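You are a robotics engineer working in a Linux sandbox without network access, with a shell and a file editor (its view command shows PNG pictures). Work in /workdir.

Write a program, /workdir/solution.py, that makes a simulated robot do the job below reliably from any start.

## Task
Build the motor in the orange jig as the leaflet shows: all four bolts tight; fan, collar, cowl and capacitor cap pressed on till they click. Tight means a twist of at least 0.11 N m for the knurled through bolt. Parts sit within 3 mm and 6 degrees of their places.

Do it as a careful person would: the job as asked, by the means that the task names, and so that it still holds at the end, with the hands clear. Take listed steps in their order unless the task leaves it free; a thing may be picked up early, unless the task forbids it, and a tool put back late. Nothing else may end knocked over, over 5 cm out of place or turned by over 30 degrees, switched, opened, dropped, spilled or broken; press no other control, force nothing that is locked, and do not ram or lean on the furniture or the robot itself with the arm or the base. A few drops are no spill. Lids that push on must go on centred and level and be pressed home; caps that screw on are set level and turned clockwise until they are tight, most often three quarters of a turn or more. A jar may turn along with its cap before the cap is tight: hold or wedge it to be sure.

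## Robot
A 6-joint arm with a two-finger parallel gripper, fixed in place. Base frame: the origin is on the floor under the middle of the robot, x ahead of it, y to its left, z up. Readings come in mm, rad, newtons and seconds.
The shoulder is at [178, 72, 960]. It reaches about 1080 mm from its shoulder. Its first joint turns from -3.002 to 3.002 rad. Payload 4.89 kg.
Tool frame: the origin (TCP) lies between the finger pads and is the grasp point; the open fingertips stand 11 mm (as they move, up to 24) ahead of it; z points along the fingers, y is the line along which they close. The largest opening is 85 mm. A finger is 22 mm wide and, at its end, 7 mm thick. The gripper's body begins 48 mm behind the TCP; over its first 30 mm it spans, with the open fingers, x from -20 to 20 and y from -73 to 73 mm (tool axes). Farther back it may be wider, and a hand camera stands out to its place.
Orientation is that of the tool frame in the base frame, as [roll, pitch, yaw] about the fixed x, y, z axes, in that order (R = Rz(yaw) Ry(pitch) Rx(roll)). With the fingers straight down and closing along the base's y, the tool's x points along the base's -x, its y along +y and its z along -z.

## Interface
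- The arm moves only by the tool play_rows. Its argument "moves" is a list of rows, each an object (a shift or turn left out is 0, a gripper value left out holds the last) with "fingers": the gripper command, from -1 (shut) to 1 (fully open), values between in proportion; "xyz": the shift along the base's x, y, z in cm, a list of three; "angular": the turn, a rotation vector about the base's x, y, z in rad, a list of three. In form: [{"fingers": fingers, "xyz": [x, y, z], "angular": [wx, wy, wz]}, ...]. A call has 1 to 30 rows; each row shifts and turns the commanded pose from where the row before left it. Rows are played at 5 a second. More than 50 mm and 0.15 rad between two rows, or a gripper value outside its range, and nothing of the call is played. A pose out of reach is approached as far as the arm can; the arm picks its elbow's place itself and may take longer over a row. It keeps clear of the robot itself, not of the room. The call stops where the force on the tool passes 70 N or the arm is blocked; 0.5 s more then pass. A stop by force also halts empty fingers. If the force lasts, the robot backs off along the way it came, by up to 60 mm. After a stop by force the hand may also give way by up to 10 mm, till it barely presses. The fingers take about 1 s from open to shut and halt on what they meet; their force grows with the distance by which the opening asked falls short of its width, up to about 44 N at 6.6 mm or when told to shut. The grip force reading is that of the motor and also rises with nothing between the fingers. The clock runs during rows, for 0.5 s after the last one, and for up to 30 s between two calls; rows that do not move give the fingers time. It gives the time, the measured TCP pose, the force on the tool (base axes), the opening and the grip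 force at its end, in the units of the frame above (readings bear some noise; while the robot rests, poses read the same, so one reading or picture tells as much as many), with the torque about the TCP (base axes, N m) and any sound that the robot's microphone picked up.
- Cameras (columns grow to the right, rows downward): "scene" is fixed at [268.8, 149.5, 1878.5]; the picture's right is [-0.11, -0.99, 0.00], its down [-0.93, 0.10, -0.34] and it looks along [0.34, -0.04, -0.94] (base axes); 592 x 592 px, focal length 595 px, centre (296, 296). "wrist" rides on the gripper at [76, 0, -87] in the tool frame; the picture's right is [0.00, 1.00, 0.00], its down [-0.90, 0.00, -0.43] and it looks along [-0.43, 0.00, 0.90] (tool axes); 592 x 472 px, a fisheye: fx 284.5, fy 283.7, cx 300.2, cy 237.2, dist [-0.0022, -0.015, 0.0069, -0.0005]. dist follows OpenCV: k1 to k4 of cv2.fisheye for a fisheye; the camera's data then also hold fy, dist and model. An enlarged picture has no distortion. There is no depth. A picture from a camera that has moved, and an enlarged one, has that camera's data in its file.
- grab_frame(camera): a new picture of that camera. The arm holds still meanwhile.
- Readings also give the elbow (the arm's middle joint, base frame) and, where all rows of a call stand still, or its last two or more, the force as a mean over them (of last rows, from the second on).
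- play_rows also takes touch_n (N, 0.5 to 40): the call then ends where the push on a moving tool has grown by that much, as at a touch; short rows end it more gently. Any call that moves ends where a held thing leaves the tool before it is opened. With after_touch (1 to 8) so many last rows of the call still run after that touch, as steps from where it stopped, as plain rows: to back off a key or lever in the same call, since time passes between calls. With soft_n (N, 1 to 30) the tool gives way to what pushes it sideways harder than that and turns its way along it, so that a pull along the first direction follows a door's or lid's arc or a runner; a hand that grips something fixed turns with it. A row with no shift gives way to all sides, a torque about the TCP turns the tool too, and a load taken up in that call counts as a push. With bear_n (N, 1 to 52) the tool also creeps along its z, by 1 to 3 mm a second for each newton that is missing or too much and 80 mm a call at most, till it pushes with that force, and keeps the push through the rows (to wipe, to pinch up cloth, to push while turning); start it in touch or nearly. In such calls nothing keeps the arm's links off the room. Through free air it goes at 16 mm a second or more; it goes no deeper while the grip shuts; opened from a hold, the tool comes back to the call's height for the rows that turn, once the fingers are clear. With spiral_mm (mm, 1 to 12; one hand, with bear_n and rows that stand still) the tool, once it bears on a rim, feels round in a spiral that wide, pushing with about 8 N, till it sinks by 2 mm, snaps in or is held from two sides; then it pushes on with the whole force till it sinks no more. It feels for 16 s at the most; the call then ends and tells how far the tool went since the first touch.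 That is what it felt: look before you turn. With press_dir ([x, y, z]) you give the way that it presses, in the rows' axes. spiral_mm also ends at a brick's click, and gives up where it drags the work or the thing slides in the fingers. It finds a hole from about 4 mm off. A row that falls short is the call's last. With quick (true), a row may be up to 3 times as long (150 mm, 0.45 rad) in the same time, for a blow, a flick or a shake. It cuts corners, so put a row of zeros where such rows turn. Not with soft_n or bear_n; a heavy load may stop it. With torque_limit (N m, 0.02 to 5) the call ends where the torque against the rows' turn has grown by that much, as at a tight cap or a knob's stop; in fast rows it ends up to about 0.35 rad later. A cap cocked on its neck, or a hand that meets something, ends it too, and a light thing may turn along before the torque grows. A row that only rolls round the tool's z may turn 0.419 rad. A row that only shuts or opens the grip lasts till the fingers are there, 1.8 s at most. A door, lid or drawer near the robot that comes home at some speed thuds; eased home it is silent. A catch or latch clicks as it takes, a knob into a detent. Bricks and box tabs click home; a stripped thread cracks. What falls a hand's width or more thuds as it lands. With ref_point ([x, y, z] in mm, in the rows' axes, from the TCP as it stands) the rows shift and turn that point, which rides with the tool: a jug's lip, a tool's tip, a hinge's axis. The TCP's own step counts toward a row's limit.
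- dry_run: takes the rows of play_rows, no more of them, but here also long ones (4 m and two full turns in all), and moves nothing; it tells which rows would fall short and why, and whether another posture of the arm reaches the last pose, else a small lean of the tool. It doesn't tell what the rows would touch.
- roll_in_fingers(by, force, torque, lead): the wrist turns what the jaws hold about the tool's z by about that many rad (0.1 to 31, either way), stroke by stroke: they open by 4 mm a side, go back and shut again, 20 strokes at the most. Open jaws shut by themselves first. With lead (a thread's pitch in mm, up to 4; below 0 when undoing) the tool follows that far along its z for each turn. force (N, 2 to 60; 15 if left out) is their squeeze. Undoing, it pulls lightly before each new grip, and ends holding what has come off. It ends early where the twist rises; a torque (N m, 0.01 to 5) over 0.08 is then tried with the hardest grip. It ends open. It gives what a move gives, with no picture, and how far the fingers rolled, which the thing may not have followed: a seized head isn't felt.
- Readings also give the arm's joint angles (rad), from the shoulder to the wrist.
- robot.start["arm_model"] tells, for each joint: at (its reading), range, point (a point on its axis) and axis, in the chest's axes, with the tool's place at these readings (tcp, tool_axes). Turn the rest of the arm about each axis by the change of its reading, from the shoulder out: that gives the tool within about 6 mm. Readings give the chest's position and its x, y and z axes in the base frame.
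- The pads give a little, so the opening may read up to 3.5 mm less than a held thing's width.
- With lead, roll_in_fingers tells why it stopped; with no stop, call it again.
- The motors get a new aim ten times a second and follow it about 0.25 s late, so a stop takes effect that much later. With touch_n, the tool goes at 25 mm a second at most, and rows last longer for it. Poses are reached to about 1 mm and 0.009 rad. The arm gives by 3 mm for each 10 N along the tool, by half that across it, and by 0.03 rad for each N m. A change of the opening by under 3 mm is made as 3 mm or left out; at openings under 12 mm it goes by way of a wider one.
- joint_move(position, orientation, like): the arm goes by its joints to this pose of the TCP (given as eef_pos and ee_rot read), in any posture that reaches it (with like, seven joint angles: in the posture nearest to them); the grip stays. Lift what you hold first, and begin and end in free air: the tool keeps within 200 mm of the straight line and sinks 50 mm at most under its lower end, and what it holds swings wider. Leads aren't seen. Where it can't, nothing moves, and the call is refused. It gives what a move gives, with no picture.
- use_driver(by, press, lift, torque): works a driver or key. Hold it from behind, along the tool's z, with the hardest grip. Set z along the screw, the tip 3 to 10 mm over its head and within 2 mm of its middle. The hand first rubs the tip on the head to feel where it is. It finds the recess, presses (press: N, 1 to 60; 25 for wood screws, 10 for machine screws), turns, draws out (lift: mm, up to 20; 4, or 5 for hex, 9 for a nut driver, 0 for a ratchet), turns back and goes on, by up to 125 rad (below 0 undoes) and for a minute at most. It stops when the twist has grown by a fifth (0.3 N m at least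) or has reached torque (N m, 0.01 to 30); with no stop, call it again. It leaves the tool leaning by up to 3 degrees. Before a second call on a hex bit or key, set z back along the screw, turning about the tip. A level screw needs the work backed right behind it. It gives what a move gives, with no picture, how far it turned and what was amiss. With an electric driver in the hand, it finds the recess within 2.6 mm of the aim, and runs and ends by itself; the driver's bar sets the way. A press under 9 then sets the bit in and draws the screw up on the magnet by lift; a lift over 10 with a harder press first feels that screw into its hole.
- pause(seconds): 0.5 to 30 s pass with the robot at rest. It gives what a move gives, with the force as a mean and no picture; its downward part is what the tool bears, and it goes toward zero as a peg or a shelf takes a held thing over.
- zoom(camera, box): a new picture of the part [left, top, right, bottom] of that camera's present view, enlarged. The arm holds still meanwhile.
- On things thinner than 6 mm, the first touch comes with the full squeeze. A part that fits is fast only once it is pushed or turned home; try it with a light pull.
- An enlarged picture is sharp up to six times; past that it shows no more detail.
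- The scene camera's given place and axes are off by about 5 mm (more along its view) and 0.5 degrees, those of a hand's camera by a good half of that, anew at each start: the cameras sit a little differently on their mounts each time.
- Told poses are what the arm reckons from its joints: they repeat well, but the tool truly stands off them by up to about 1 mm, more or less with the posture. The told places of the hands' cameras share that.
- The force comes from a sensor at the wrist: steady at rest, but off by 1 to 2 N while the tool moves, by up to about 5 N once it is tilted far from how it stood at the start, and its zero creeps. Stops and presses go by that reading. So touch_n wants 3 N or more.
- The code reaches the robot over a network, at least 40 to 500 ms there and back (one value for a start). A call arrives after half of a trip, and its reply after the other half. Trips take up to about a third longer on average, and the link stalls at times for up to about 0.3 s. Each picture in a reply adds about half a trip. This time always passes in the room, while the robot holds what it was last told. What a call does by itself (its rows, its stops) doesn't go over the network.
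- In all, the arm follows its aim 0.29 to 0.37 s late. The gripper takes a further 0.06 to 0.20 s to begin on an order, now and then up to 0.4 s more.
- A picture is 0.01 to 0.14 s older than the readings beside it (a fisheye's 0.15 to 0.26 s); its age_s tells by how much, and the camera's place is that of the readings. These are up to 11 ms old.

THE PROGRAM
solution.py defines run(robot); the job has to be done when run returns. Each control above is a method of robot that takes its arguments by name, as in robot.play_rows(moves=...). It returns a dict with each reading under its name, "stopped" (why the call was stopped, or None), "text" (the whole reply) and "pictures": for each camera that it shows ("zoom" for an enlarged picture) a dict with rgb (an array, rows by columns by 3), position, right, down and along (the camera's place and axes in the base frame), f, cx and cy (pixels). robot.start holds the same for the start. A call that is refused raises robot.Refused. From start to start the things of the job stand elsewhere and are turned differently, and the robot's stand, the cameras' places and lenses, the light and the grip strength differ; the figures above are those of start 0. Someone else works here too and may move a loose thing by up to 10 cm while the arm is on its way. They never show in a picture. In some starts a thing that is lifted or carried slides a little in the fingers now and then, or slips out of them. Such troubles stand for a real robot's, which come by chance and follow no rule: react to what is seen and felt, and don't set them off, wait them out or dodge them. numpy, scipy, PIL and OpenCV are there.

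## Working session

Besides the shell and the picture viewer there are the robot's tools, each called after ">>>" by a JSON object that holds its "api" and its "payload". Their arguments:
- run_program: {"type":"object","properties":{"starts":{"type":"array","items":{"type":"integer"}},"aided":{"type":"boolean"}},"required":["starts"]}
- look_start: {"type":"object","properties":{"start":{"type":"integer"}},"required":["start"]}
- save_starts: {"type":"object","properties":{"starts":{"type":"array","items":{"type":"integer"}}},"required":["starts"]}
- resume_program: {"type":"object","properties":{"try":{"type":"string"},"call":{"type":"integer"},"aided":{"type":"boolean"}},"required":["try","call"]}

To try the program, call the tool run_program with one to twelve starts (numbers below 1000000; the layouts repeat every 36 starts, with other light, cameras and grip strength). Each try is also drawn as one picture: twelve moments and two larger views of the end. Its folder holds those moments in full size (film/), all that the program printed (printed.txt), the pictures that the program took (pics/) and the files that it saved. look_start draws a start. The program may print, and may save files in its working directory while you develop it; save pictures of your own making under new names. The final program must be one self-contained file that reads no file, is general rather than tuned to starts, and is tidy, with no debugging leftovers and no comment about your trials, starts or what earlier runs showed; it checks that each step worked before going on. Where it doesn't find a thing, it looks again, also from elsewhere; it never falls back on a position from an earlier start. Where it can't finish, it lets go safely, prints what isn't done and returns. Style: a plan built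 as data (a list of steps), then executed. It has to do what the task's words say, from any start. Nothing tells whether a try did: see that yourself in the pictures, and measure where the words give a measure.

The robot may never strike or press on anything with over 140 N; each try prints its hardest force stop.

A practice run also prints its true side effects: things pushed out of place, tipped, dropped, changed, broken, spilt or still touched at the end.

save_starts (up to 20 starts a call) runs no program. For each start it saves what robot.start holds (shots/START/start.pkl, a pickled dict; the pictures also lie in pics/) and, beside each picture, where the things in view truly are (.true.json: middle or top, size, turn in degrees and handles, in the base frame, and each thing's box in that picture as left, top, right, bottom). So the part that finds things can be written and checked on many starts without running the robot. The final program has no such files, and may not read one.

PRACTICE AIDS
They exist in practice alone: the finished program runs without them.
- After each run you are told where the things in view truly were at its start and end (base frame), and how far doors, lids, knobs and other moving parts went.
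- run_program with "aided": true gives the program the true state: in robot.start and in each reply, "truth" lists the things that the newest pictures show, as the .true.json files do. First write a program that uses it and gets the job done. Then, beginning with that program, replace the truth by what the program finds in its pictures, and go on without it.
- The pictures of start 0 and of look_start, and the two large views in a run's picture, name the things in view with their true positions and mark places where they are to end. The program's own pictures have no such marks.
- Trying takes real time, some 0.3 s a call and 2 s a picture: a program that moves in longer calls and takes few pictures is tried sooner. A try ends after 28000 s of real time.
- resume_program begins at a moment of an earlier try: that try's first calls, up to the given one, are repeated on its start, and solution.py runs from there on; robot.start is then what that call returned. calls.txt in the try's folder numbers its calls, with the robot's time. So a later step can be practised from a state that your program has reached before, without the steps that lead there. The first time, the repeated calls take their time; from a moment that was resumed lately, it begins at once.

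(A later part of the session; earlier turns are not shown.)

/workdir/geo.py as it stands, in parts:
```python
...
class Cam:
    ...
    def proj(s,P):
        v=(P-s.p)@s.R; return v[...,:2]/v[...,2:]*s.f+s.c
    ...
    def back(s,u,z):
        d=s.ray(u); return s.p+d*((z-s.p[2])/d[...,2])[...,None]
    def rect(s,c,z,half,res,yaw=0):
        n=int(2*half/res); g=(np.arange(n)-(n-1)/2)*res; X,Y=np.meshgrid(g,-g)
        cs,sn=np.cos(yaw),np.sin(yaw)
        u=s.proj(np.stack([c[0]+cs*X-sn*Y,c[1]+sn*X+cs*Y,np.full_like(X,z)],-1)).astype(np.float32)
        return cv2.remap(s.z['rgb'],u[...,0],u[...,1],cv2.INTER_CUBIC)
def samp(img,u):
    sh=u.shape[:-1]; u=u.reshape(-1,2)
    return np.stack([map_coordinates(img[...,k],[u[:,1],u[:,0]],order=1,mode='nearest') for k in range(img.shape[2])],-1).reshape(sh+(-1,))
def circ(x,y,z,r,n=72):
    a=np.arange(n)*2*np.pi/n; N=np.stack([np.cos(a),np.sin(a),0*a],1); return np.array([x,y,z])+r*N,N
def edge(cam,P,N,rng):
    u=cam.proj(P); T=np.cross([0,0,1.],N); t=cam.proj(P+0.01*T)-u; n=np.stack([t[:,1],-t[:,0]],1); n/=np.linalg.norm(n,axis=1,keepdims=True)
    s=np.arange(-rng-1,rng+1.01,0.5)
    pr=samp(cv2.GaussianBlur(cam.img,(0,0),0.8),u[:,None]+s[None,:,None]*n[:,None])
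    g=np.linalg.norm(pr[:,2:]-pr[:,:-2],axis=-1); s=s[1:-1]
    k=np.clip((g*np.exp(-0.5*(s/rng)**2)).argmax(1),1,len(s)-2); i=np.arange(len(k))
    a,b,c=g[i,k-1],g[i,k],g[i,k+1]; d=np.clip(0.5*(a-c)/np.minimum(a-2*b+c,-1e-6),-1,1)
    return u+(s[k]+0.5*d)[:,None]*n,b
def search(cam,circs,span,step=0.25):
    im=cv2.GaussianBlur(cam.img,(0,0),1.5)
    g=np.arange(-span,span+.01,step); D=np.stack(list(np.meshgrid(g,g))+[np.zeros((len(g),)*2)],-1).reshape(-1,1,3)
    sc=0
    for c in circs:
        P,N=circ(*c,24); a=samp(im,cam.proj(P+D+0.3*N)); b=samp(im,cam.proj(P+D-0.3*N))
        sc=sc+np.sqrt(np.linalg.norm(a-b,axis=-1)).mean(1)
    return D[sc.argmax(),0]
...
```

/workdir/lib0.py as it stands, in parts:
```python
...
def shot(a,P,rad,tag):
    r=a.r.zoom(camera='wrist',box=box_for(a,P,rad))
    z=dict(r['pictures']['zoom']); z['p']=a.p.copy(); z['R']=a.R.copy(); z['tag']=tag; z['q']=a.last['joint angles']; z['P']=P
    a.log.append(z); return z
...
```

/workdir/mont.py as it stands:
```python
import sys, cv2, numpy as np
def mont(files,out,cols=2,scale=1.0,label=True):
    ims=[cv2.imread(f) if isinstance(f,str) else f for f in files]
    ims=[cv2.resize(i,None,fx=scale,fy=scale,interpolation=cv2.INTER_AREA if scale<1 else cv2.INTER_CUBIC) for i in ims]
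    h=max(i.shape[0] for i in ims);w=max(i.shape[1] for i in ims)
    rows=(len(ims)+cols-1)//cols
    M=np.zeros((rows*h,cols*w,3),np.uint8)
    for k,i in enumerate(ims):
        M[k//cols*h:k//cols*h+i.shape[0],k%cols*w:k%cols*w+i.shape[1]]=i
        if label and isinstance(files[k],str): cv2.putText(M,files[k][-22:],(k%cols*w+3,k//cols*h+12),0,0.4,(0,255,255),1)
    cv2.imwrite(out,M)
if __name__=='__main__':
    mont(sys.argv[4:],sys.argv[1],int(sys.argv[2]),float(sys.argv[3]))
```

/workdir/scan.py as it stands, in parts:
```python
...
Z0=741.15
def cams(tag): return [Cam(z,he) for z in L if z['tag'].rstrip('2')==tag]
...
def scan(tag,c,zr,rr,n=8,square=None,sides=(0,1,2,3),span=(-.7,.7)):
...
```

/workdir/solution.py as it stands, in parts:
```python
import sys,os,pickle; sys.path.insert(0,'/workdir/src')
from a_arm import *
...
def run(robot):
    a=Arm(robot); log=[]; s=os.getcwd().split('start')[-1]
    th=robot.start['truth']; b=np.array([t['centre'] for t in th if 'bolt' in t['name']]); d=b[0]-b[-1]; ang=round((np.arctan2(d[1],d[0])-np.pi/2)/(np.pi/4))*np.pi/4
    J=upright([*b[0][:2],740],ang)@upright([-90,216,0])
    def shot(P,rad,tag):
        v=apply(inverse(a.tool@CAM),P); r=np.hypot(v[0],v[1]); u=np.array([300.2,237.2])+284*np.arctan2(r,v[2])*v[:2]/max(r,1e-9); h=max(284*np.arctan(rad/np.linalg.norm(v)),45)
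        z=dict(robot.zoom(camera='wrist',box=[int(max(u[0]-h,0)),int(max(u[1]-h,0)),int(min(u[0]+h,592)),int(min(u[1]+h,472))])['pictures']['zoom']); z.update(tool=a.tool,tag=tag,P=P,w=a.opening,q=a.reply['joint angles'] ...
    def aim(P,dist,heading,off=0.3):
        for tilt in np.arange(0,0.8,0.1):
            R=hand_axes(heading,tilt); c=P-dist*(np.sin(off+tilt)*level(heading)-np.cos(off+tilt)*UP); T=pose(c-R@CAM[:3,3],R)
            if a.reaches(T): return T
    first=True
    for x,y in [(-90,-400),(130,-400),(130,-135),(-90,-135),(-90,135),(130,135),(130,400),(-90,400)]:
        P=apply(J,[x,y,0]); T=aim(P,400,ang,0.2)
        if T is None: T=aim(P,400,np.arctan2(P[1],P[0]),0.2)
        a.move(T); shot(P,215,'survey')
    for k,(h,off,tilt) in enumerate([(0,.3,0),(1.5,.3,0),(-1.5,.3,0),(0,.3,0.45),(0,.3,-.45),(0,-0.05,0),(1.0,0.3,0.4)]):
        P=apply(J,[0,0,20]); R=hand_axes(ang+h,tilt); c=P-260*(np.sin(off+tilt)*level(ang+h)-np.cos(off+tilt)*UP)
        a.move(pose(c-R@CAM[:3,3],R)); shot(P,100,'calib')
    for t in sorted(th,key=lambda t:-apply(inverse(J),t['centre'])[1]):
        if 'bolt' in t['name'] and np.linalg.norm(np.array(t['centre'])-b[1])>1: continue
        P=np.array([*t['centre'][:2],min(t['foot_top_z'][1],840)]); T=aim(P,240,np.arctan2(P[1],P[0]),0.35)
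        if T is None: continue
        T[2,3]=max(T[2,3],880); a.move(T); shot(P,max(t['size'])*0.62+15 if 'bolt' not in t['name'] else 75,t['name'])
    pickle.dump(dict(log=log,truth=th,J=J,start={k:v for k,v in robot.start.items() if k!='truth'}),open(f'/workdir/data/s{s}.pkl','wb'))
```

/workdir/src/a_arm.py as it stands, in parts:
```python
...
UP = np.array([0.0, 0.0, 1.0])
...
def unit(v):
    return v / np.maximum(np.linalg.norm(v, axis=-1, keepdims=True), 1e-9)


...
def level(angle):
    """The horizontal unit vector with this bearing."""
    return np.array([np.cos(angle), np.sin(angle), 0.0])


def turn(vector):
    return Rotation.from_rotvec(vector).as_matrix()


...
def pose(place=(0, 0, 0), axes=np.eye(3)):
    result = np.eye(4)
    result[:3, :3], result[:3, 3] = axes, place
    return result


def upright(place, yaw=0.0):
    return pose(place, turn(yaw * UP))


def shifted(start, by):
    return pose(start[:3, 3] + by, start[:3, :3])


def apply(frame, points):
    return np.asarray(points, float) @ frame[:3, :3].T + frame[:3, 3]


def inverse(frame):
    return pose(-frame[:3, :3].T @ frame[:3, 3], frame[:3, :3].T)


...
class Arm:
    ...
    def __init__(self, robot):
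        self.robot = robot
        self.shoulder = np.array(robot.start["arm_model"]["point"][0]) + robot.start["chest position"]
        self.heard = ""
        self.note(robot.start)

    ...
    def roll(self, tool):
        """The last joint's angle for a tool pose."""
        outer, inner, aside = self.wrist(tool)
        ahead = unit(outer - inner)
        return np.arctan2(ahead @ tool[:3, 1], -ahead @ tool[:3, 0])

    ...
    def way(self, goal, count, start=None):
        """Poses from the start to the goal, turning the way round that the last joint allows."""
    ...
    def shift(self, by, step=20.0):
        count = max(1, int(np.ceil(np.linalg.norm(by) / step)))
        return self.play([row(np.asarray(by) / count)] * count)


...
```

View /tmp/a.png

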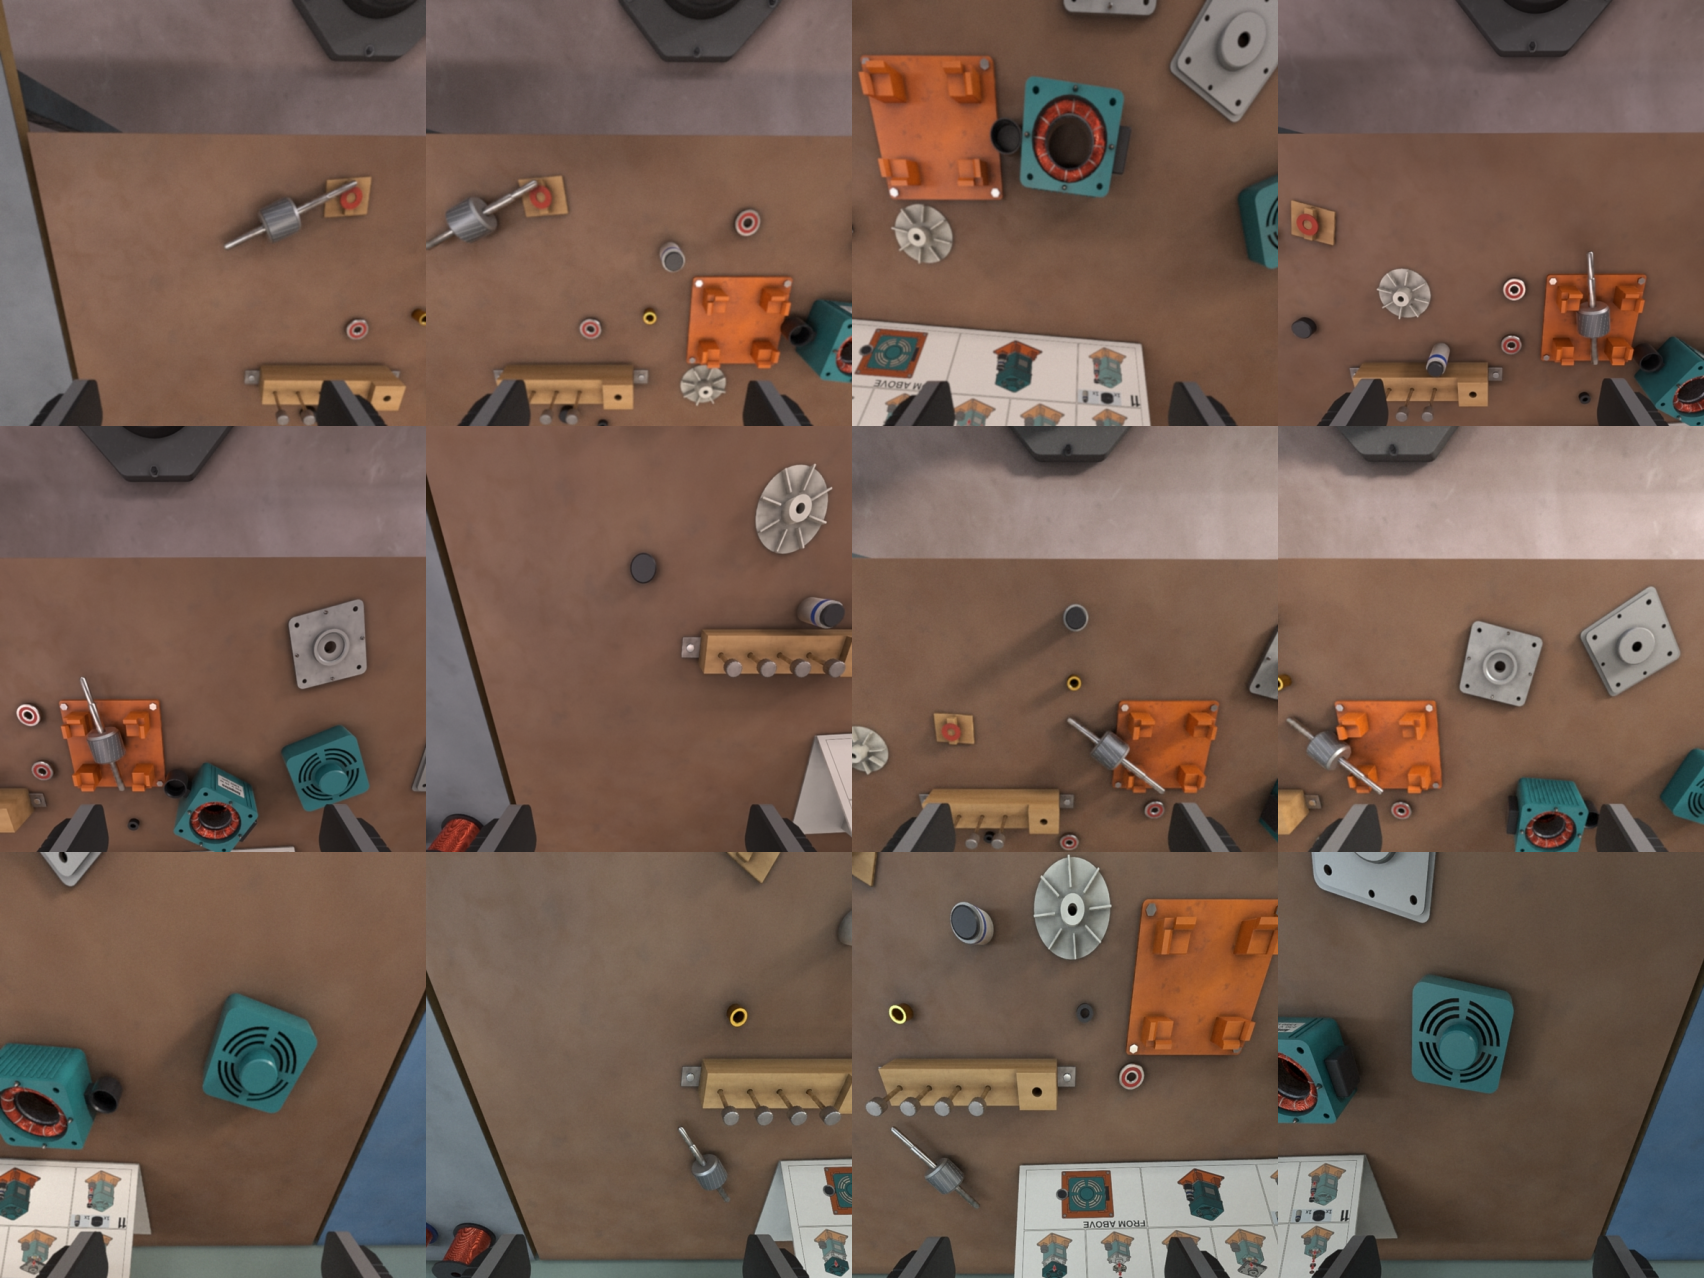

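```bash
cd /workdir; cat > colstat.py <<'E'
import sys; sys.path.insert(0,'src')
from geo import *
from a_arm import *
import glob,collections
S=collections.defaultdict(list)
R={'ball bearing':[('red',9,9.7),('race',9,13)],'red fibre washer':[('washer',16,8.6)],'brass spacer sleeve':[('brass',19,7)],'black fan collar':[('collar',9,6.7)],'white run capacitor':[('captop',55,5)],'white cooling fan':[('fan',2,25),('hub',22,7)],
'front end shield':[('front',8,30)],'rear end shield':[('rear',8,30)],'teal fan cowl':[('cowl',57,10),('cowl2',37,42.5)],'motor rotor':[('rotor',30,8)]}
pts=[]
for f in sorted(glob.glob('data/s*.pkl')):
    D=pickle.load(open(f,'rb'))
    for z in D['log'][:8]:
        cam=Cam(z); im=np.log(z['rgb'].astype(np.float32)+8)
        g=np.stack(list(np.meshgrid(np.arange(-200,200,8.),np.arange(-480,480,8.)))+[np.zeros((120,50))],-1).reshape(-1,3); u=cam.proj(apply(D['J'],g)); u=u[((u>0)&(u<591)).all(1)]
        v=samp(im,u); t=np.median(v,0); 
        def add(n,v): 
            l=v-t; S[n].append(np.c_[l.mean(1),l[:,0]-l[:,1],l[:,1]-l[:,2]])
        add('table',v[np.abs((v-t)[:,0]-(v-t)[:,1])<0.12][::20]); S['T'].append([[np.exp(t.mean())/100,t[0]-t[1],t[1]-t[2]]])
        items=[(n,np.array([*th['centre'][:2],740+h]),r) for th in D['truth'] for n,h,r in R.get(th['name'],[])]+[('jig',apply(D['J'],[0,0,6]),20),('wood',apply(D['J'],[90,-162,52]),13)]
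        for n,c,r in items:
            u=cam.proj(c)
            if not(30<u[0]<560 and 30<u[1]<480): continue
            if r<14 and n not in('captop','cowl','rotor','wood'): c=c+search(cam,[(*c,r+(2.1 if n=='red' else -1.2 if n=='race' else 3.4 if n=='washer' else 1 if n=='brass' else 1.8 if n=='collar' else 3))],5,0.5)
            add(n,np.median(samp(im,cam.proj(circ(*c,r,16)[0])),0)[None])
for n,v in S.items():
    v=np.concatenate(v); print('%-7s n%4d'%(n,len(v)),' | '.join(' '.join('%5.2f'%x for x in np.percentile(v[:,k],[2,15,50,85,98])) for k in range(3)))
E
python3 colstat.py
```

```text
table   n6010 -0.48 -0.13 -0.00  0.08  0.27 | -0.06 -0.03 -0.00  0.02  0.05 | -0.07 -0.04 -0.01  0.02  0.17
T       n  64  0.70  0.82  1.00  1.13  1.27 |  0.15  0.20  0.27  0.31  0.37 |  0.12  0.17  0.20  0.23  0.32
washer  n  18 -0.20 -0.16 -0.08 -0.05 -0.03 |  0.55  0.56  0.58  0.59  0.60 | -0.06 -0.06 -0.04 -0.03 -0.01
fan     n  21  0.32  0.34  0.41  0.45  0.48 | -0.24 -0.23 -0.22 -0.20 -0.19 | -0.17 -0.16 -0.13 -0.12 -0.10
hub     n  21  0.65  0.69  0.73  0.77  0.79 | -0.27 -0.25 -0.22 -0.21 -0.20 | -0.18 -0.16 -0.14 -0.13 -0.11
rotor   n  17 -0.01  0.11  0.23  0.27  0.39 | -0.28 -0.26 -0.25 -0.23 -0.21 | -0.24 -0.22 -0.21 -0.19 -0.19
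brass   n  18 -0.70 -0.65  0.17  0.67  0.83 | -0.27 -0.22 -0.01  0.13  0.15 |  0.03  0.18  0.52  0.65  0.79
captop  n  11 -0.44 -0.41 -0.22 -0.11 -0.10 | -0.27 -0.25 -0.23 -0.20 -0.19 | -0.25 -0.24 -0.22 -0.20 -0.19
collar  n  17 -1.47 -1.28 -1.07 -0.62 -0.42 | -0.16 -0.13 -0.06  0.01  0.07 | -0.16 -0.12 -0.07 -0.02  0.04
red     n  31 -0.24 -0.09  0.30  0.64  0.80 | -0.19 -0.07 -0.03  0.54  0.66 | -0.23 -0.17 -0.14 -0.12 -0.10
race    n  31 -0.24 -0.15 -0.01  0.61  0.89 | -0.20 -0.17  0.30  0.43  0.52 | -0.19 -0.17 -0.13 -0.10 -0.07
jig     n  32 -0.16 -0.10  0.03  0.20  0.32 | -0.04  0.25  0.34  0.36  0.38 | -0.11  0.14  0.30  0.44  0.48
wood    n   8  0.26  0.29  0.38  0.40  0.42 | -0.05 -0.05 -0.03 -0.03 -0.03 |  0.13  0.13  0.14  0.15  0.16
front   n  12  0.32  0.41  0.55  0.66  0.67 | -0.26 -0.24 -0.23 -0.21 -0.19 | -0.21 -0.21 -0.18 -0.17 -0.17
cowl    n  10 -0.04 -0.03  0.02  0.16  0.22 | -0.97 -0.95 -0.83 -0.70 -0.65 | -0.22 -0.22 -0.21 -0.20 -0.20
cowl2   n  10 -0.11 -0.10 -0.00  0.09  0.16 | -0.94 -0.88 -0.80 -0.69 -0.65 | -0.22 -0.22 -0.21 -0.21 -0.20
rear    n  19  0.33  0.36  0.47  0.62  0.68 | -0.23 -0.23 -0.22 -0.20 -0.18 | -0.20 -0.18 -0.17 -0.15 -0.14
```

```bash
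cd /workdir; cat > s4.py <<'E'
from scan import *
from mont import mont
z=pickle.load(open('shots/0/start.pkl','rb'))['pictures']['scene']; cam=Cam(z)
b=cam.back(np.array([[147.5,233.5],[345.5,233]]),740); print(b,np.linalg.norm(b[0]-b[1]))
for h in (950,1000,1020,1040): t=cam.back(np.array([[122,88],[355,87]]),h); print(h,t.mean(0),np.linalg.norm(t[0]-t[1]))
def R(tag,i,c,z,hw,hh,yaw=0,k=8):
    im=cams(tag)[i].rect(c,Z0+z,hw,1/k,np.radians(yaw))[:,:,::-1].copy(); n=im.shape[0]; im=im[int(n/2-hh*k):int(n/2+hh*k)].copy()
    for t in range(-int(hw//5)*5,int(hw)+1,5):
        cv2.line(im,(int(n/2+t*k),0),(int(n/2+t*k),8),(0,255,255),1); cv2.putText(im,str(t),(int(n/2-8+t*k),20),0,0.35,(0,255,255),1)
    for t in range(-int(hh//5)*5,int(hh)+1,5):
        cv2.line(im,(0,int(hh*k-t*k)),(8,int(hh*k-t*k)),(0,255,255),1); cv2.putText(im,str(t),(10,int(hh*k+3-t*k)),0,0.35,(0,255,255),1)
    return im
mont([R('rotor',i,(881.3,-272.8),20,85,25,-98,8) for i in (1,3)],'/tmp/a.png',1)
scan('fan',(556.53,-173.2),(8,18),(11,36),6,square=92,span=(-.02,.02))
E
python3 s4.py
```

```text
[[853.57712553 400.73281425 740.        ]
 [809.33707684 -15.90202884 740.        ]] 418.9770571054045
950 [1035.16844376  174.92277772  950.        ] 443.1329943161051
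1000 [ 993.89927609  173.55375361 1000.        ] 419.2701513265464
1020 [ 977.39160901  173.00614396 1020.        ] 409.7250141307229
1040 [ 960.88394194  172.45853432 1040.        ] 400.1798769348995
fan sq(0, 1, 2, 3) (z10.5 r34.00:0.31) (z10.8 r15.20:0.25) (z17.0 r11.30:0.15) (z10.2 r12.90:0.13) (z9.5 r13.80:0.13) (z15.0 r14.30:0.11)
```

View /tmp/a.png

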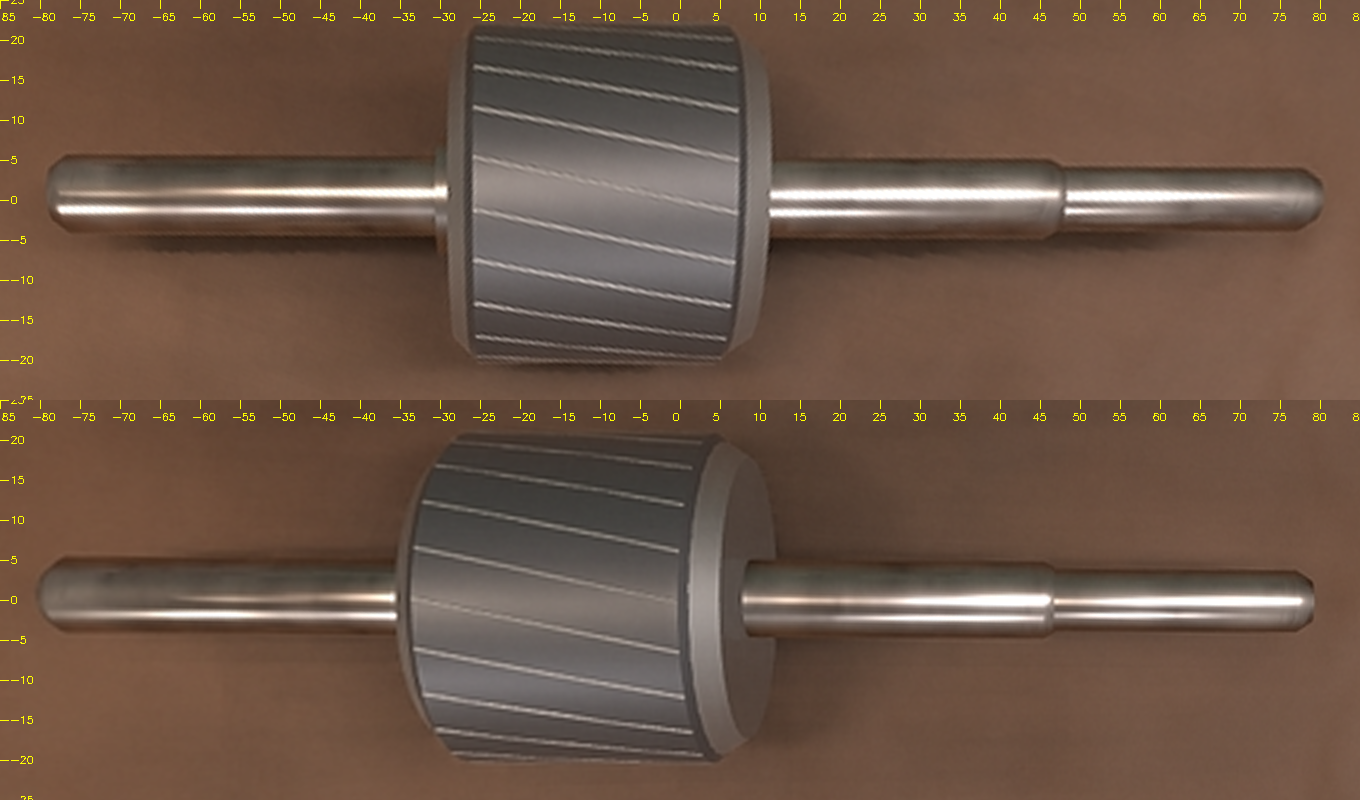

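```bash
cd /workdir
cat > src/b_shapes.py <<'E'
from a_arm import *  # dev

# ---------------------------------------------------------------- the things' shapes
# Each has its origin under the middle of its foot, with z along its axis.


def ring(z, radius, centre=(0, 0), arc=(0, 2 * np.pi)):
    """Points and directions along a circular edge."""
    count = int(np.clip((arc[1] - arc[0]) * radius / 1.5, 5, 36 * (arc[1] - arc[0]) / (2 * np.pi) + 1))
    a = arc[0] + (np.arange(count) + 0.5) / count * (arc[1] - arc[0])
    return np.stack([centre[0] + radius * np.cos(a), centre[1] + radius * np.sin(a), z + 0 * a,
                     -np.sin(a), np.cos(a), 0 * a], 1)


def line(start, end, count=10):
    start, end = np.array(start, float), np.array(end, float)
    return np.c_[np.linspace(start, end, count), np.tile(unit(end - start), (count, 1))]


def fourfold(*edges):
    edges = np.vstack(edges)
    return np.vstack([np.c_[edges[:, :3] @ r.T, edges[:, 3:] @ r.T]
                      for r in (turn(k * np.pi / 2 * UP) for k in range(4))])


def square(z, half, straight):
    return fourfold(line((half, -straight, z), (half, straight, z), 12))


def block(z0, z1, half_x, half_y, centre=(0, 0), corner=0.0):
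    return [*centre, half_x, half_y, corner, z0, z1]


def drum(z0, z1, radius, centre=(0, 0)):
    return block(z0, z1, radius, radius, centre, radius)


def distance_to(solids, points):
    """Signed distance from points to the nearest of these blocks and drums."""
    nearest = np.full(points.shape[:-1], np.inf)
    x, y, z = points[..., 0], points[..., 1], points[..., 2]
    for cx, cy, half_x, half_y, corner, z0, z1 in solids:
        dx, dy = np.abs(x - cx) - half_x + corner, np.abs(y - cy) - half_y + corner
        side = np.hypot(np.maximum(dx, 0), np.maximum(dy, 0)) + np.minimum(np.maximum(dx, dy), 0) - corner
        high = np.maximum(z0 - z, z - z1)
        nearest = np.minimum(nearest, np.hypot(np.maximum(side, 0), np.maximum(high, 0))
                             + np.minimum(np.maximum(side, high), 0))
    return nearest


class Shape:
    """edges: what a camera sees of it; flanks (radius, z0, z1): round sides seen in outline;
    solids: the room it takes; colours (radius from, to, colour): rings round its axis at the height `face`;
    period: the turn after which it looks the same (0 if it is round)."""

    def __init__(self, edges, solids, face, colours, flanks=(), period=0.0):
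        self.edges, self.solids, self.flanks = np.vstack(edges), np.array(solids, float), flanks
        self.face, self.colours, self.period = face, colours, period
        self.height = self.solids[:, 6].max()
        self.radius = max(np.hypot(abs(s[0]) + s[2] - s[4], abs(s[1]) + s[3] - s[4]) + s[4] for s in self.solids)

    def outline(self, eye):
        """The edges that are seen from this point of the shape's own frame."""
        edges = [self.edges]
        for radius, z0, z1 in self.flanks:
            spread = np.arccos(min(radius / max(np.hypot(eye[0], eye[1]), 1e-6), 1))
            if np.hypot(eye[0], eye[1]) > 0.2 * abs(eye[2] - z1) and spread > 0.5:
                for side in (-spread, spread):
                    foot = radius * level(np.arctan2(eye[1], eye[0]) + side)
                    edges.append(line(foot + z0 * UP, foot + z1 * UP, int(np.clip((z1 - z0) / 2.5, 4, 16))))
        edges = np.vstack(edges)
        return edges[~hidden(self.solids, edges[:, :3], eye)]

    def hull(self):
        """Points on its surface."""
        points = []
        for cx, cy, half_x, half_y, corner, z0, z1 in self.solids:
            a = np.arange(8) * np.pi / 4 + np.pi / 8
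            x = cx + np.sign(np.cos(a)) * (half_x - corner) + corner * np.cos(a)
            y = cy + np.sign(np.sin(a)) * (half_y - corner) + corner * np.sin(a)
            rim = np.c_[x, y]
            rim = np.vstack([rim, (rim + np.roll(rim, 1, 0)) / 2]) if half_x > 25 else rim
            points += [np.c_[rim, np.full(len(rim), z)] for z in np.linspace(z0, z1, int((z1 - z0) / 25) + 2)]
        return np.vstack(points)


def hidden(solids, points, eye):
    steps = np.array([1.5, 3, 5, 8, 11, 15, 20, 25, 31, 38, 46, 55, 65, 77, 90])
    rays = points[:, None] + steps[:, None] * unit(eye - points)[:, None]
    return (distance_to(solids, rays) < -0.3).any(1)


QUARTER = np.pi / 2
BOLT_HOLES = [(33, 33), (-33, 33), (-33, -33), (33, -33)]
CUP = (63.0, 0.0)
RACK_SLOTS = [(54.0 + 32 * k, 0.0) for k in range(4)]

SHAPES = {
    "jig": Shape(
        [square(6, 64, 48), fourfold(*(line((x, s * 28, 41), (x, s * 40, 41), 4) for x in (45.5, 50) for s in (-1, 1)))],
        [block(0, 6, 64, 64, corner=4)]
        + [solid for i in (-1, 1) for j in (-1, 1) for solid in (
            block(0, 34, 12, 12, (38 * i, 38 * j)), drum(0, 10, 5, (58 * i, 58 * j)),
            block(0, 41, 3.8, 8, (46.2 * i, 34 * j)), block(0, 41, 8, 3.8, (34 * i, 46.2 * j)))],
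        6, [(30, 60, "orange"), (85, 100, "not orange")], period=QUARTER),
    "rack": Shape(
        [ring(52, 5.4), square(52, 20, 17), line((25, -20, 40), (160, -20, 40), 20), line((25, 20, 40), (160, 20, 40), 20)],
        [block(0, 52, 20, 20), block(0, 40, 94, 20, (74, 0)), block(0, 6, 114, 10, (74, 0))],
        52, [(0, 4, "dark"), (7, 18, "wood")], period=2 * np.pi),
    "stand": Shape(
        [line((-16, y, z), (16, y, z)) for y, z in ((-23, 3), (23, 3))]
        + [line((x, -20, 3), (x, 20, 3)) for x in (-18, 18)]
        + [line((s * 13.5, y, 14), (s * 17, y, 14), 3) for y in (-5, 5) for s in (-1, 1)],
        [block(0, 3, 18, 23), block(0, 14, 18, 5)], 3, [(13, 18, "wood")], period=np.pi),
    "front shield": Shape(
        [square(8, 42, 34), fourfold(ring(8, 2.8, (33, 33))), ring(18, 20), ring(18, 16.8), ring(13, 7)],
        [block(0, 8, 42, 42, corner=6), drum(0, 13, 20)] + [drum(0, 14, 2, 38 * level(k * QUARTER)[:2]) for k in range(4)],
        10, [(22, 39, "pale"), (0, 4, "not pale")], period=QUARTER),
    "rear shield": Shape(
        [square(3.2, 46, 37), square(8, 42, 34), fourfold(ring(8, 3, (33, 33)), ring(8, 2.4, (38, 0))),
         ring(20, 5.95), ring(20, 19)],
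        [block(0, 3.2, 46, 46, corner=7), block(0, 8, 42, 42, corner=6), drum(0, 20, 20)],
        18, [(9, 36, "pale"), (0, 4, "dark")], period=QUARTER),
    "stator": Shape(
        [square(68, 42, 34), fourfold(ring(68, 3, (33, 33))), ring(68, 34), ring(34, 15.5, CUP), ring(34, 14.3, CUP)],
        [block(0, 68, 42, 42, corner=6), drum(0, 34, 15.5, CUP), block(0, 53, 7, 22, (-49, 0))]
        + [drum(0, 74, 2, 38 * level(k * QUARTER)[:2]) for k in range(4)],
        68, [(35, 41, "teal"), (0, 26, "not teal")], period=2 * np.pi),
    "cowl": Shape(
        [square(37.5, 45.5, 34), ring(56.5, 18),
         fourfold(*(ring(37.5, r, arc=(0.22, QUARTER - 0.22)) for r in (29.5, 32.8, 36, 39.3)))],
        [block(0, 37.5, 45.5, 45.5, corner=10), drum(0, 57.5, 18)],
        40, [(0, 16, "teal"), (39, 44, "teal")], period=QUARTER),
    "fan": Shape(
        [ring(21.8, 4.1), ring(21.8, 10.05), ring(1.8, 34.05)], [drum(0, 1.8, 34), drum(0, 21.8, 10)],
        4, [(14, 31, "pale"), (40, 46, "not pale")]),
    "rotor": Shape(
        [ring(53, 20.3), ring(85, 20.3), ring(87.5, 18.5), ring(50.5, 18.5), line((-1, 0, 0), (1, 0, 0), 2)],
        [drum(0, 126, 4.8), drum(53, 85, 20.3), drum(50.5, 87.5, 18.5), drum(0, 157, 3.9)],
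        25, [(0, 13, "grey"), (30, 36, "not grey")], [(4.8, 4, 45), (20.3, 55, 83), (4.8, 90, 124), (3.9, 128, 153)]),
    "bearing": Shape(
        [ring(9, r) for r in (5.9, 7.62, 11.76, 14.2)], [drum(0, 9, 15)],
        9, [(8.4, 11, "red"), (12.6, 14.2, "not red"), (0, 6.6, "not red")]),
    "washer": Shape(
        [ring(2, 5.3), ring(2, 12)], [drum(0, 2, 12)], 2, [(6.1, 7.4, "red"), (8, 11, "red"), (14, 17, "not red")]),
    "sleeve": Shape(
        [ring(19, 5.9), ring(19, 8.02), ring(0, 8)], [drum(0, 19, 8)],
        19, [(6, 7.8, "brass"), (0, 4, "dark"), (14, 18, "not brass")], [(8, 2, 17)]),
    "collar": Shape(
        [ring(9, 4.92), ring(9, 8.52), ring(8.2, 4.1), ring(0, 8.5)], [drum(0, 9, 8.5)],
        9, [(5, 7.8, "black"), (0, 3.5, "dark"), (12, 16, "not grey")], [(8.5, 1.5, 7.5)]),
    "cap": Shape(
        [ring(14.3, 12), ring(12.8, 13.5), ring(0, 13.5)], [drum(0, 12.8, 13.5), drum(0, 14.3, 12)],
        14.3, [(0, 11, "black"), (16, 20, "not grey")], [(13.5, 2, 11)]),
    "capacitor": Shape(
        [ring(55, 9.2), ring(53.5, 10.6), ring(48, 12.5), ring(42, 12.5), ring(34, 12.5)],
        [drum(0, 48, 12.5), drum(0, 53.5, 10.6), drum(0, 55, 9.2)],
        55, [(0, 8, "black"), (19, 23, "not grey")], [(12.5, 4, 46)]),
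    "bolt": Shape(
        [ring(93.2, 6.6), ring(92.2, 7.4)], [drum(0, 81, 2.4), drum(80.3, 92.2, 7.4), drum(80.3, 93.2, 6.6)],
        93.2, [(0, 5.5, "grey")], [(2.4, 3, 70), (7.4, 82, 91)]),
}
E
cat > src/c_vision.py <<'E'
from b_shapes import *  # dev

# ---------------------------------------------------------------- pictures


def ramp(value, low, high):
    return np.clip((value - low) / (high - low), 0, 1)


def sample(image, pixels):
    """The image's values between pixels; zero outside it."""
    flat = pixels.reshape(-1, 2).astype(np.float32)
    grid = np.pad(flat, ((0, -len(flat) % 512), (0, 0))).reshape(-1, 512, 2)
    values = cv2.remap(image, grid, None, cv2.INTER_LINEAR).reshape(grid.size // 2, -1)[:len(flat)]
    return values.reshape(pixels.shape[:-1] + image.shape[2:])


class View:
    """A pinhole picture. `fix` corrects the told camera pose; `screens` are (pose, solids) in the way."""

    def __init__(self, picture, fix=np.eye(4), screens=()):
        u, _, vt = np.linalg.svd(np.array([picture["right"], picture["down"], picture["along"]]).T)
        self.told = pose(picture["position"], u @ vt)
        self.camera = self.told @ fix
        self.screens = list(screens)
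        self.f, self.centre = picture["f"], np.array([picture["cx"], picture["cy"]]) - 0.5
        self.rgb = picture["rgb"]
        self.tones = np.sqrt(self.rgb.astype(np.float32) / 255 + 0.02)
        self.smooth = cv2.GaussianBlur(self.tones, (0, 0), 0.8)
        self.cache = {}

    @property
    def eye(self):
        return self.camera[:3, 3]

    def pixels(self, points):
        seen = (points - self.eye) @ self.camera[:3, :3]
        return seen[..., :2] / np.maximum(seen[..., 2:], 1.0) * self.f + self.centre

    def on_level(self, pixels, z):
        rays = np.concatenate([(pixels - self.centre) / self.f, np.ones(pixels.shape[:-1] + (1,))], -1)
        rays = rays @ self.camera[:3, :3].T
        return self.eye + rays * ((z - self.eye[2]) / np.minimum(rays[..., 2], -0.05))[..., None]

    def grain(self, point):
        """The size of a pixel at this point."""
        return max((point - self.eye) @ self.camera[:3, 2], 1.0) / self.f

    def shows(self, points, border=3):
        pixels = self.pixels(points)
        seen = ((pixels > border) & (pixels < np.array(self.rgb.shape[1::-1]) - 1 - border)).all(-1)
        for frame, solids in self.screens:
            local = inverse(frame)
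            seen &= ~hidden(solids, apply(local, points), apply(local, self.eye), far=True)
        return seen

    def directions(self, blur):
        """Per pixel, the doubled direction of the edge there, of length up to 1."""
        if blur not in self.cache:
            image = cv2.GaussianBlur(self.tones, (0, 0), blur)
            gx, gy = (cv2.Sobel(image, cv2.CV_32F, *d) * (blur + 0.5) / 8 for d in ((1, 0), (0, 1)))
            xx, yy, xy = (gx * gx).sum(2), (gy * gy).sum(2), (gx * gy).sum(2)
            power = xx + yy + 1e-9
            weight = 1 / (power + 0.035 * np.sqrt(power))
            self.cache[blur] = np.dstack([(xx - yy) * weight, 2 * xy * weight])
        return self.cache[blur]

    def colour(self, name):
        """How far each pixel has this colour, judged against the brown of the table."""
        if "grey" not in self.cache:
            log = np.log(self.rgb.astype(np.float32) + 8)
            tone = np.dstack([log.mean(2), log[..., 0] - log[..., 1], log[..., 1] - log[..., 2]])
            some = tone[::6, ::6].reshape(-1, 3)
            brown = some[(some[:, 1] > 0.1) & (some[:, 1] < 0.48) & (some[:, 2] > 0.08) & (some[:, 2] < 0.42)]
            light, red, yellow = np.moveaxis(tone - np.median(brown if len(brown) > 100 else some, 0), 2, 0)
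            teal = ramp(red, -0.36, -0.5)
            grey = ramp(red, -0.08, -0.16) * ramp(yellow, 0.04, -0.04) * (1 - teal)
            dark = ramp(light, -0.25, -0.65)
            self.cache.update(
                grey=grey, teal=teal, dark=dark, pale=grey * ramp(light, 0.0, 0.2),
                black=np.maximum(grey * ramp(light, 0.3, 0.05), ramp(light, -0.5, -0.8)),
                red=ramp(red, 0.15, 0.35) * ramp(yellow, 0.16, 0.04),
                orange=ramp(red, 0.1, 0.22) * ramp(yellow, 0.06, 0.16),
                wood=ramp(yellow, 0.04, 0.1) * ramp(red, 0.16, 0.08) * ramp(light, -0.1, 0.1),
                brass=ramp(yellow, 0.08, 0.25) * ramp(red, 0.3, 0.18))
        return 1 - self.cache[name[4:]] if name.startswith("not ") else self.cache[name]

    def edges_of(self, shape, at):
        """The shape's edge points that this picture shows, with their directions (base frame)."""
        edges = shape.outline(apply(inverse(at), self.eye))
        points, along = apply(at, edges[:, :3]), edges[:, 3:] @ at[:3, :3].T
        seen = self.shows(points)
        return points[seen], along[seen], seen.mean() if len(seen) else 0.0

    def across(self, points, along):
        step = unit(self.pixels(points + 0.05 * along) - self.pixels(points))
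        return np.stack([step[..., 1], -step[..., 0]], -1)

    def match(self, points, along, shifts, blur):
        """How well these edges agree with the picture, for each shift."""
        nx, ny = self.across(points, along).T
        found = sample(self.directions(blur), self.pixels(points + shifts[:, None]))
        return (found[..., 0] * (nx * nx - ny * ny) + found[..., 1] * 2 * nx * ny).mean(1)

    def nearest_edges(self, points, along, reach):
        """Where the picture has an edge within so many pixels across each point, and whether it is a clear one."""
        start, normal = self.pixels(points), self.across(points, along)
        steps = np.arange(-reach - 1, reach + 1.01, 0.5)
        profile = sample(self.smooth, start[:, None] + steps[:, None] * normal[:, None])
        slope, steps = np.linalg.norm(profile[:, 2:] - profile[:, :-2], axis=-1), steps[1:-1]
        peak = (slope[:, 1:-1] >= slope[:, :-2]) & (slope[:, 1:-1] >= slope[:, 2:])
        best = (peak * np.sqrt(slope[:, 1:-1]) * np.exp(-(steps[1:-1] / reach) ** 2)).argmax(1) + 1
        k = np.arange(len(best))
        before, top, after = slope[k, best - 1], slope[k, best], slope[k, best + 1]
        offset = steps[best] + np.clip(0.25 * (before - after) / np.minimum(before - 2 * top + after, -1e-6), -0.5, 0.5)
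        return start + offset[:, None] * normal, normal, peak[k, best - 1] & (top > 0.008)


def grid(span, step, axes=np.eye(3)[:2]):
    """Shifts along these axes, up to the span on each."""
    marks = [np.arange(-np.ceil(s / step), np.ceil(s / step) + 1) * step for s in np.broadcast_to(span, len(axes))]
    return np.stack(np.meshgrid(*marks), -1).reshape(-1, len(axes)) @ axes


def search(view, shape, guesses, span, axes=np.eye(3)[:2]):
    """The best of these poses, shifted by up to the span so that the shape's edges match the picture."""
    grain = view.grain(apply(guesses[0], [0, 0, shape.height / 2]))
    blur = float(np.clip(np.round(np.max(span) / grain / 5) / 2, 1, 4))
    best, result = -1.0, guesses[0]
    for guess in guesses:
        points, along, _ = view.edges_of(shape, guess)
        if len(points) > 8:
            shifts = grid(span, 1.2 * blur * grain, axes)
            scores = view.match(points, along, shifts, blur)
            if scores.max() > best:
                best, result = scores.max(), shifted(guess, shifts[scores.argmax()])
    return search(view, shape, [result], 3 * blur * grain / 2, axes) if blur > 1.5 else result


def nudged(start, change, pivot):
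    """The pose shifted by change[:3] and turned by change[3:] about the pivot."""
    spin = turn(change[3:])
    return pose(pivot + change[:3] + spin @ (start[:3, 3] - pivot), spin @ start[:3, :3])


LYING = (5, 5, 0.5, 0.002, 0.002, 0.2)


def fit(views, shape, start, spread=LYING, reaches=(4, 3, 2)):
    """Draws the shape's edges onto those in the pictures. `spread` tells how far the start may be off (shifts
    and turns, base axes). Returns the pose and the share of the edges that were found where they should be."""
    spread, change = np.array(spread, float), np.zeros(6)
    middle = np.array([0, 0, shape.edges[:, 2].mean()])
    pivot, at, share = apply(start, middle), start, 0.0
    for reach in reaches:
        found, count, shown = [], 0, 0.0
        for view in views:
            points, along, part = view.edges_of(shape, at)
            if len(points) > 8:
                pixels, normal, clear = view.nearest_edges(points, along, reach)
                found.append((view, apply(inverse(at), points[clear]), pixels[clear], normal[clear]))
                count, shown = count + len(points), max(shown, part)
        if sum(len(item[1]) for item in found) < 8:
            return start, 0.0

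        def misses(change):
            trial = nudged(start, change, pivot)
            return np.concatenate([((v.pixels(apply(trial, p)) - u) * n).sum(1) for v, p, u, n in found])

        for _ in range(4):
            miss = misses(change)
            slopes = np.stack([(misses(change + step) - miss) / step.sum() for step in np.diag([1e-2] * 3 + [1e-4] * 3)], 1)
            weight = 120 * len(found) / len(miss) / (1 + (miss / (0.2 * reach)) ** 2)
            change = change - np.linalg.solve(slopes.T @ (weight[:, None] * slopes) + np.diag(spread ** -2),
                                              slopes.T @ (weight * miss) + change / spread ** 2)
        at = nudged(start, change, pivot)
        share = (np.abs(misses(change)) < 0.8).sum() / count * min(1.0, shown / 0.6)
    return at, share
E
python3 - <<'E'
import re
s=open('/workdir/src/b_shapes.py').read()
s=s.replace('''def hidden(solids, points, eye):
    steps = np.array([1.5, 3, 5, 8, 11, 15, 20, 25, 31, 38, 46, 55, 65, 77, 90])
    rays = points[:, None] + steps[:, None] * unit(eye - points)[:, None]
    return (distance_to(solids, rays) < -0.3).any(1)
''','''def hidden(solids, points, eye):
    """Whether the solids stand between each point and the eye."""
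    rays, length = unit(eye - points), np.linalg.norm(eye - points, axis=-1)
    gone, blocked = np.full(len(points), 1.2), np.zeros(len(points), bool)
    for _ in range(14):
        room = distance_to(solids, points + gone[:, None] * rays)
        blocked |= (room < -0.15) & (gone < length)
        gone += np.maximum(room, 0) + 1.5
    return blocked
''')
open('/workdir/src/b_shapes.py','w').write(s)
s=open('/workdir/src/c_vision.py').read().replace(", far=True)",")")
open('/workdir/src/c_vision.py','w').write(s)
E
cat > dev.py <<'E'
import sys,pickle,glob,time; sys.path.insert(0,'/workdir/src'); sys.path.insert(0,'/workdir')
from c_vision import *
from mont import mont
np.set_printoptions(suppress=True,precision=2,linewidth=200)
NAMES={'ball bearing':'bearing','red fibre washer':'washer','brass spacer sleeve':'sleeve','black fan collar':'collar','white run capacitor':'capacitor','white cooling fan':'fan','front end shield':'front shield','rear end shield':'rear shield','teal fan cowl':'cowl','motor rotor':'rotor','teal motor stator':'stator','knurled through bolt':'bolt','black capacitor cap':'cap'}
def true_pose(t):
    n=NAMES[t['name']]; y=np.radians(t['yaw']); c=np.array(t['centre'],float)
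    if n=='rotor': return None
    T=upright([c[0],c[1],t['foot_top_z'][0]],y)
    return T@pose([-11.5,0,0]) if n=='stator' else T
def draw(view,shape,at,im=None,col=(0,255,0)):
    if im is None: im=view.rgb[:,:,::-1].copy()
    p,a,_=view.edges_of(shape,at)
    for u in view.pixels(p): cv2.circle(im,(int(u[0]*16),int(u[1]*16)),16,col,-1,cv2.LINE_AA,4)
    return im
E
cat > t1.py <<'E'
from dev import *
L=pickle.load(open('geo0.pkl','rb'))+pickle.load(open('geo1.pkl','rb')); he=np.load('he0.npy'); fix=pose(he[:3],turn(he[3:])); Z=741.15
ry=np.radians(-98)
G={'jig':('jig',(620.4,68.9,0),0),'rackhole':('rack',(710.4,-92.9,0),-90),'washer':('stand',(521.9,-301,0),15),'front':('front shield',(555.4,237.8,0),-122.6),'rear':('rear shield',(556.2,499,0),-27.3),'stator':('stator',(740.4,210.3,0),79.8),'cowl':('cowl',(712,500,0),-25),'fan':('fan',(556.5,-173.2,0),0),'bear':('bearing',(599.6,-10.8,0),0),'sleeve':('sleeve',(782.8,-227,0),0),'collar':('collar',(702.5,-6,0),0),'cap':('cap',(630.7,-61.3,0),0),'capa':('capacitor',(635.3,-346,0),0),'bolts':('bolt',(710.4,-179,4),0),'rotor':('rotor',None,0)}
ims=[]
for tag,(n,c,y) in G.items():
    T=upright(np.array(c)+[0,0,Z],np.radians(y)) if c else pose(np.array([881.3,-272.8,Z+20.3])-78.7*level(ry),turn(ry*UP)@turn([0,np.pi/2,0]))
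    V=[View(z,fix) for z in L if z['tag']==tag]; sh=SHAPES[n]; out=[]
    for v in V:
        t0=time.time(); g=search(v,sh,[shifted(T,[2,-1.5,0])],4); at,q=fit([v],sh,g,(5,5,1,.002,.002,.2)); out.append('%s %.2f'%(at[:3,3]-T[:3,3],q))
    at,q=fit(V,sh,T,(5,5,1,.01,.01,.2)); print(n,'%.2fs'%(time.time()-t0),at[:3,3]-T[:3,3],round(q,2),' '.join(out[:5]))
    if n in('jig','rack','stand','rear shield','bolt','rotor','stator','cowl'): ims.append(draw(V[4] if len(V)>4 and n in('bolt','stand','rotor') else V[1],sh,at))
mont(ims,'/tmp/a.png',4,0.75)
E
python3 t1.py
```

```text
jig 0.11s [-0.09 -0.25  0.16] 0.98 [ 0.02 -0.23  0.62] 1.00 [-0.2  -0.04  0.31] 0.96 [-0.1  -0.27  0.15] 0.97 [-0.02 -0.07  0.1 ] 1.00 [-0.34 -0.37  0.3 ] 0.98
rack 0.07s [ 0.09 -0.1  -0.1 ] 0.55 [0.01 0.36 0.32] 1.00 [-0.11  0.23  0.33] 1.00 [-0.12 -0.38  0.32] 1.00 [ 0.16 -0.09  0.33] 1.00 [-0.41 -0.1   0.22] 1.00
stand 0.06s [ 0.1   0.07 -0.29] 0.14 [ 1.29  2.3  -0.19] 0.44 [-2.5   1.73  2.57] 0.45 [-1.33 -2.5  -0.18] 0.42 [ 2.33 -1.38 -0.77] 0.46 [-1.4   1.38 -0.41] 0.45
front shield 0.11s [ 0.02 -0.03  0.12] 0.91 [0.12 0.08 0.4 ] 0.99 [ 0.03 -0.07  0.47] 0.95 [-0.05 -0.18  0.4 ] 0.96 [-0.12 -0.02 -0.09] 0.99 [0.12 0.03 0.05] 0.96
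rear shield 0.08s [-0.04  0.06  0.14] 0.84 [0.03 0.02 0.33] 0.91 [-0.13  0.16  0.35] 0.91 [ 0.08 -0.2   0.52] 0.94 [0.09 0.14 0.26] 0.93 [-0.3   0.02  0.33] 0.94
stator 0.08s [ 0.06 -0.13 -0.  ] 0.86 [0.1  0.01 0.36] 0.99 [-0.07 -0.11  0.42] 1.00 [-0.19 -0.08  0.21] 0.99 [ 0.15 -0.3   0.01] 0.96 [ 0.09  0.19 -0.1 ] 0.98
cowl 0.05s [-0.08 -0.27 -0.12] 0.91 [-0.11  0.14  0.29] 0.99 [-0.13 -0.09  0.11] 0.98 [-0.11 -0.18 -0.13] 0.98 [-0.   -0.3  -0.17] 0.97 [-0.07 -0.19 -0.1 ] 0.99
fan 0.07s [-0.01 -0.04 -0.06] 0.67 [ 0.08 -0.03 -0.05] 0.95 [-0.07  0.04 -0.01] 0.95 [0.08 0.14 0.05] 0.95 [-0.05 -0.06  0.02] 0.98 [ 0.03 -0.02 -0.09] 0.93
bearing 0.07s [-0.    0.02 -0.12] 0.46 [-0.05  0.25  0.08] 1.00 [ 0.02  0.06 -0.05] 0.98 [-0.06  0.02 -0.06] 0.96 [ 0.11 -0.05  0.24] 0.99 [ 0.13 -0.04 -0.11] 0.99
sleeve 0.06s [ 0.06 -0.08  0.07] 0.63 [ 0.13 -0.12  0.  ] 0.94 [ 0.14 -0.09  0.06] 0.94 [-0.09 -0.11  0.19] 0.97 [-0.01 -0.05  0.4 ] 0.94 [ 0.01 -0.07  0.07] 0.95
collar 0.07s [-0.   -0.1  -0.01] 0.45 [ 0.   -0.03  0.16] 0.97 [ 0.19 -0.06  0.13] 0.91 [-0.04 -0.28  0.31] 0.96 [-0.06 -0.1   0.14] 0.92 [-0.35 -0.05  0.1 ] 0.91
cap 0.08s [-0.13 -0.05  0.06] 0.38 [-0.1   0.07  0.2 ] 0.92 [-0.03  0.24  0.13] 0.91 [-0.19 -0.    0.32] 0.95 [ 0.12 -0.18  0.38] 0.95 [-1.79  0.01  1.29] 0.69
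capacitor 0.08s [-0.18  0.06 -0.01] 0.59 [-0.04  0.23  0.19] 0.95 [-0.1  -0.06  0.28] 0.91 [-0.11 -0.22  0.04] 0.85 [ 0.08 -0.11  0.19] 0.89 [-0.49  0.1   0.29] 0.88
bolt 0.05s [ 0.15  0.17 -0.02] 0.73 [-0.16  0.17 -0.24] 0.92 [0.15 0.06 0.03] 0.94 [-0.03  0.09 -0.04] 0.75 [0.2  0.01 0.17] 0.73 [ 0.34  0.2  -0.17] 0.74
rotor 0.07s [ 0.7  -0.05 -0.23] 0.65 [ 0.77  0.08 -0.31] 0.68 [0.62 0.15 0.09] 0.67 [ 0.72 -0.18 -0.7 ] 0.74 [ 0.69 -0.13 -0.88] 0.74 [ 0.64  0.92 -0.04] 0.69
```

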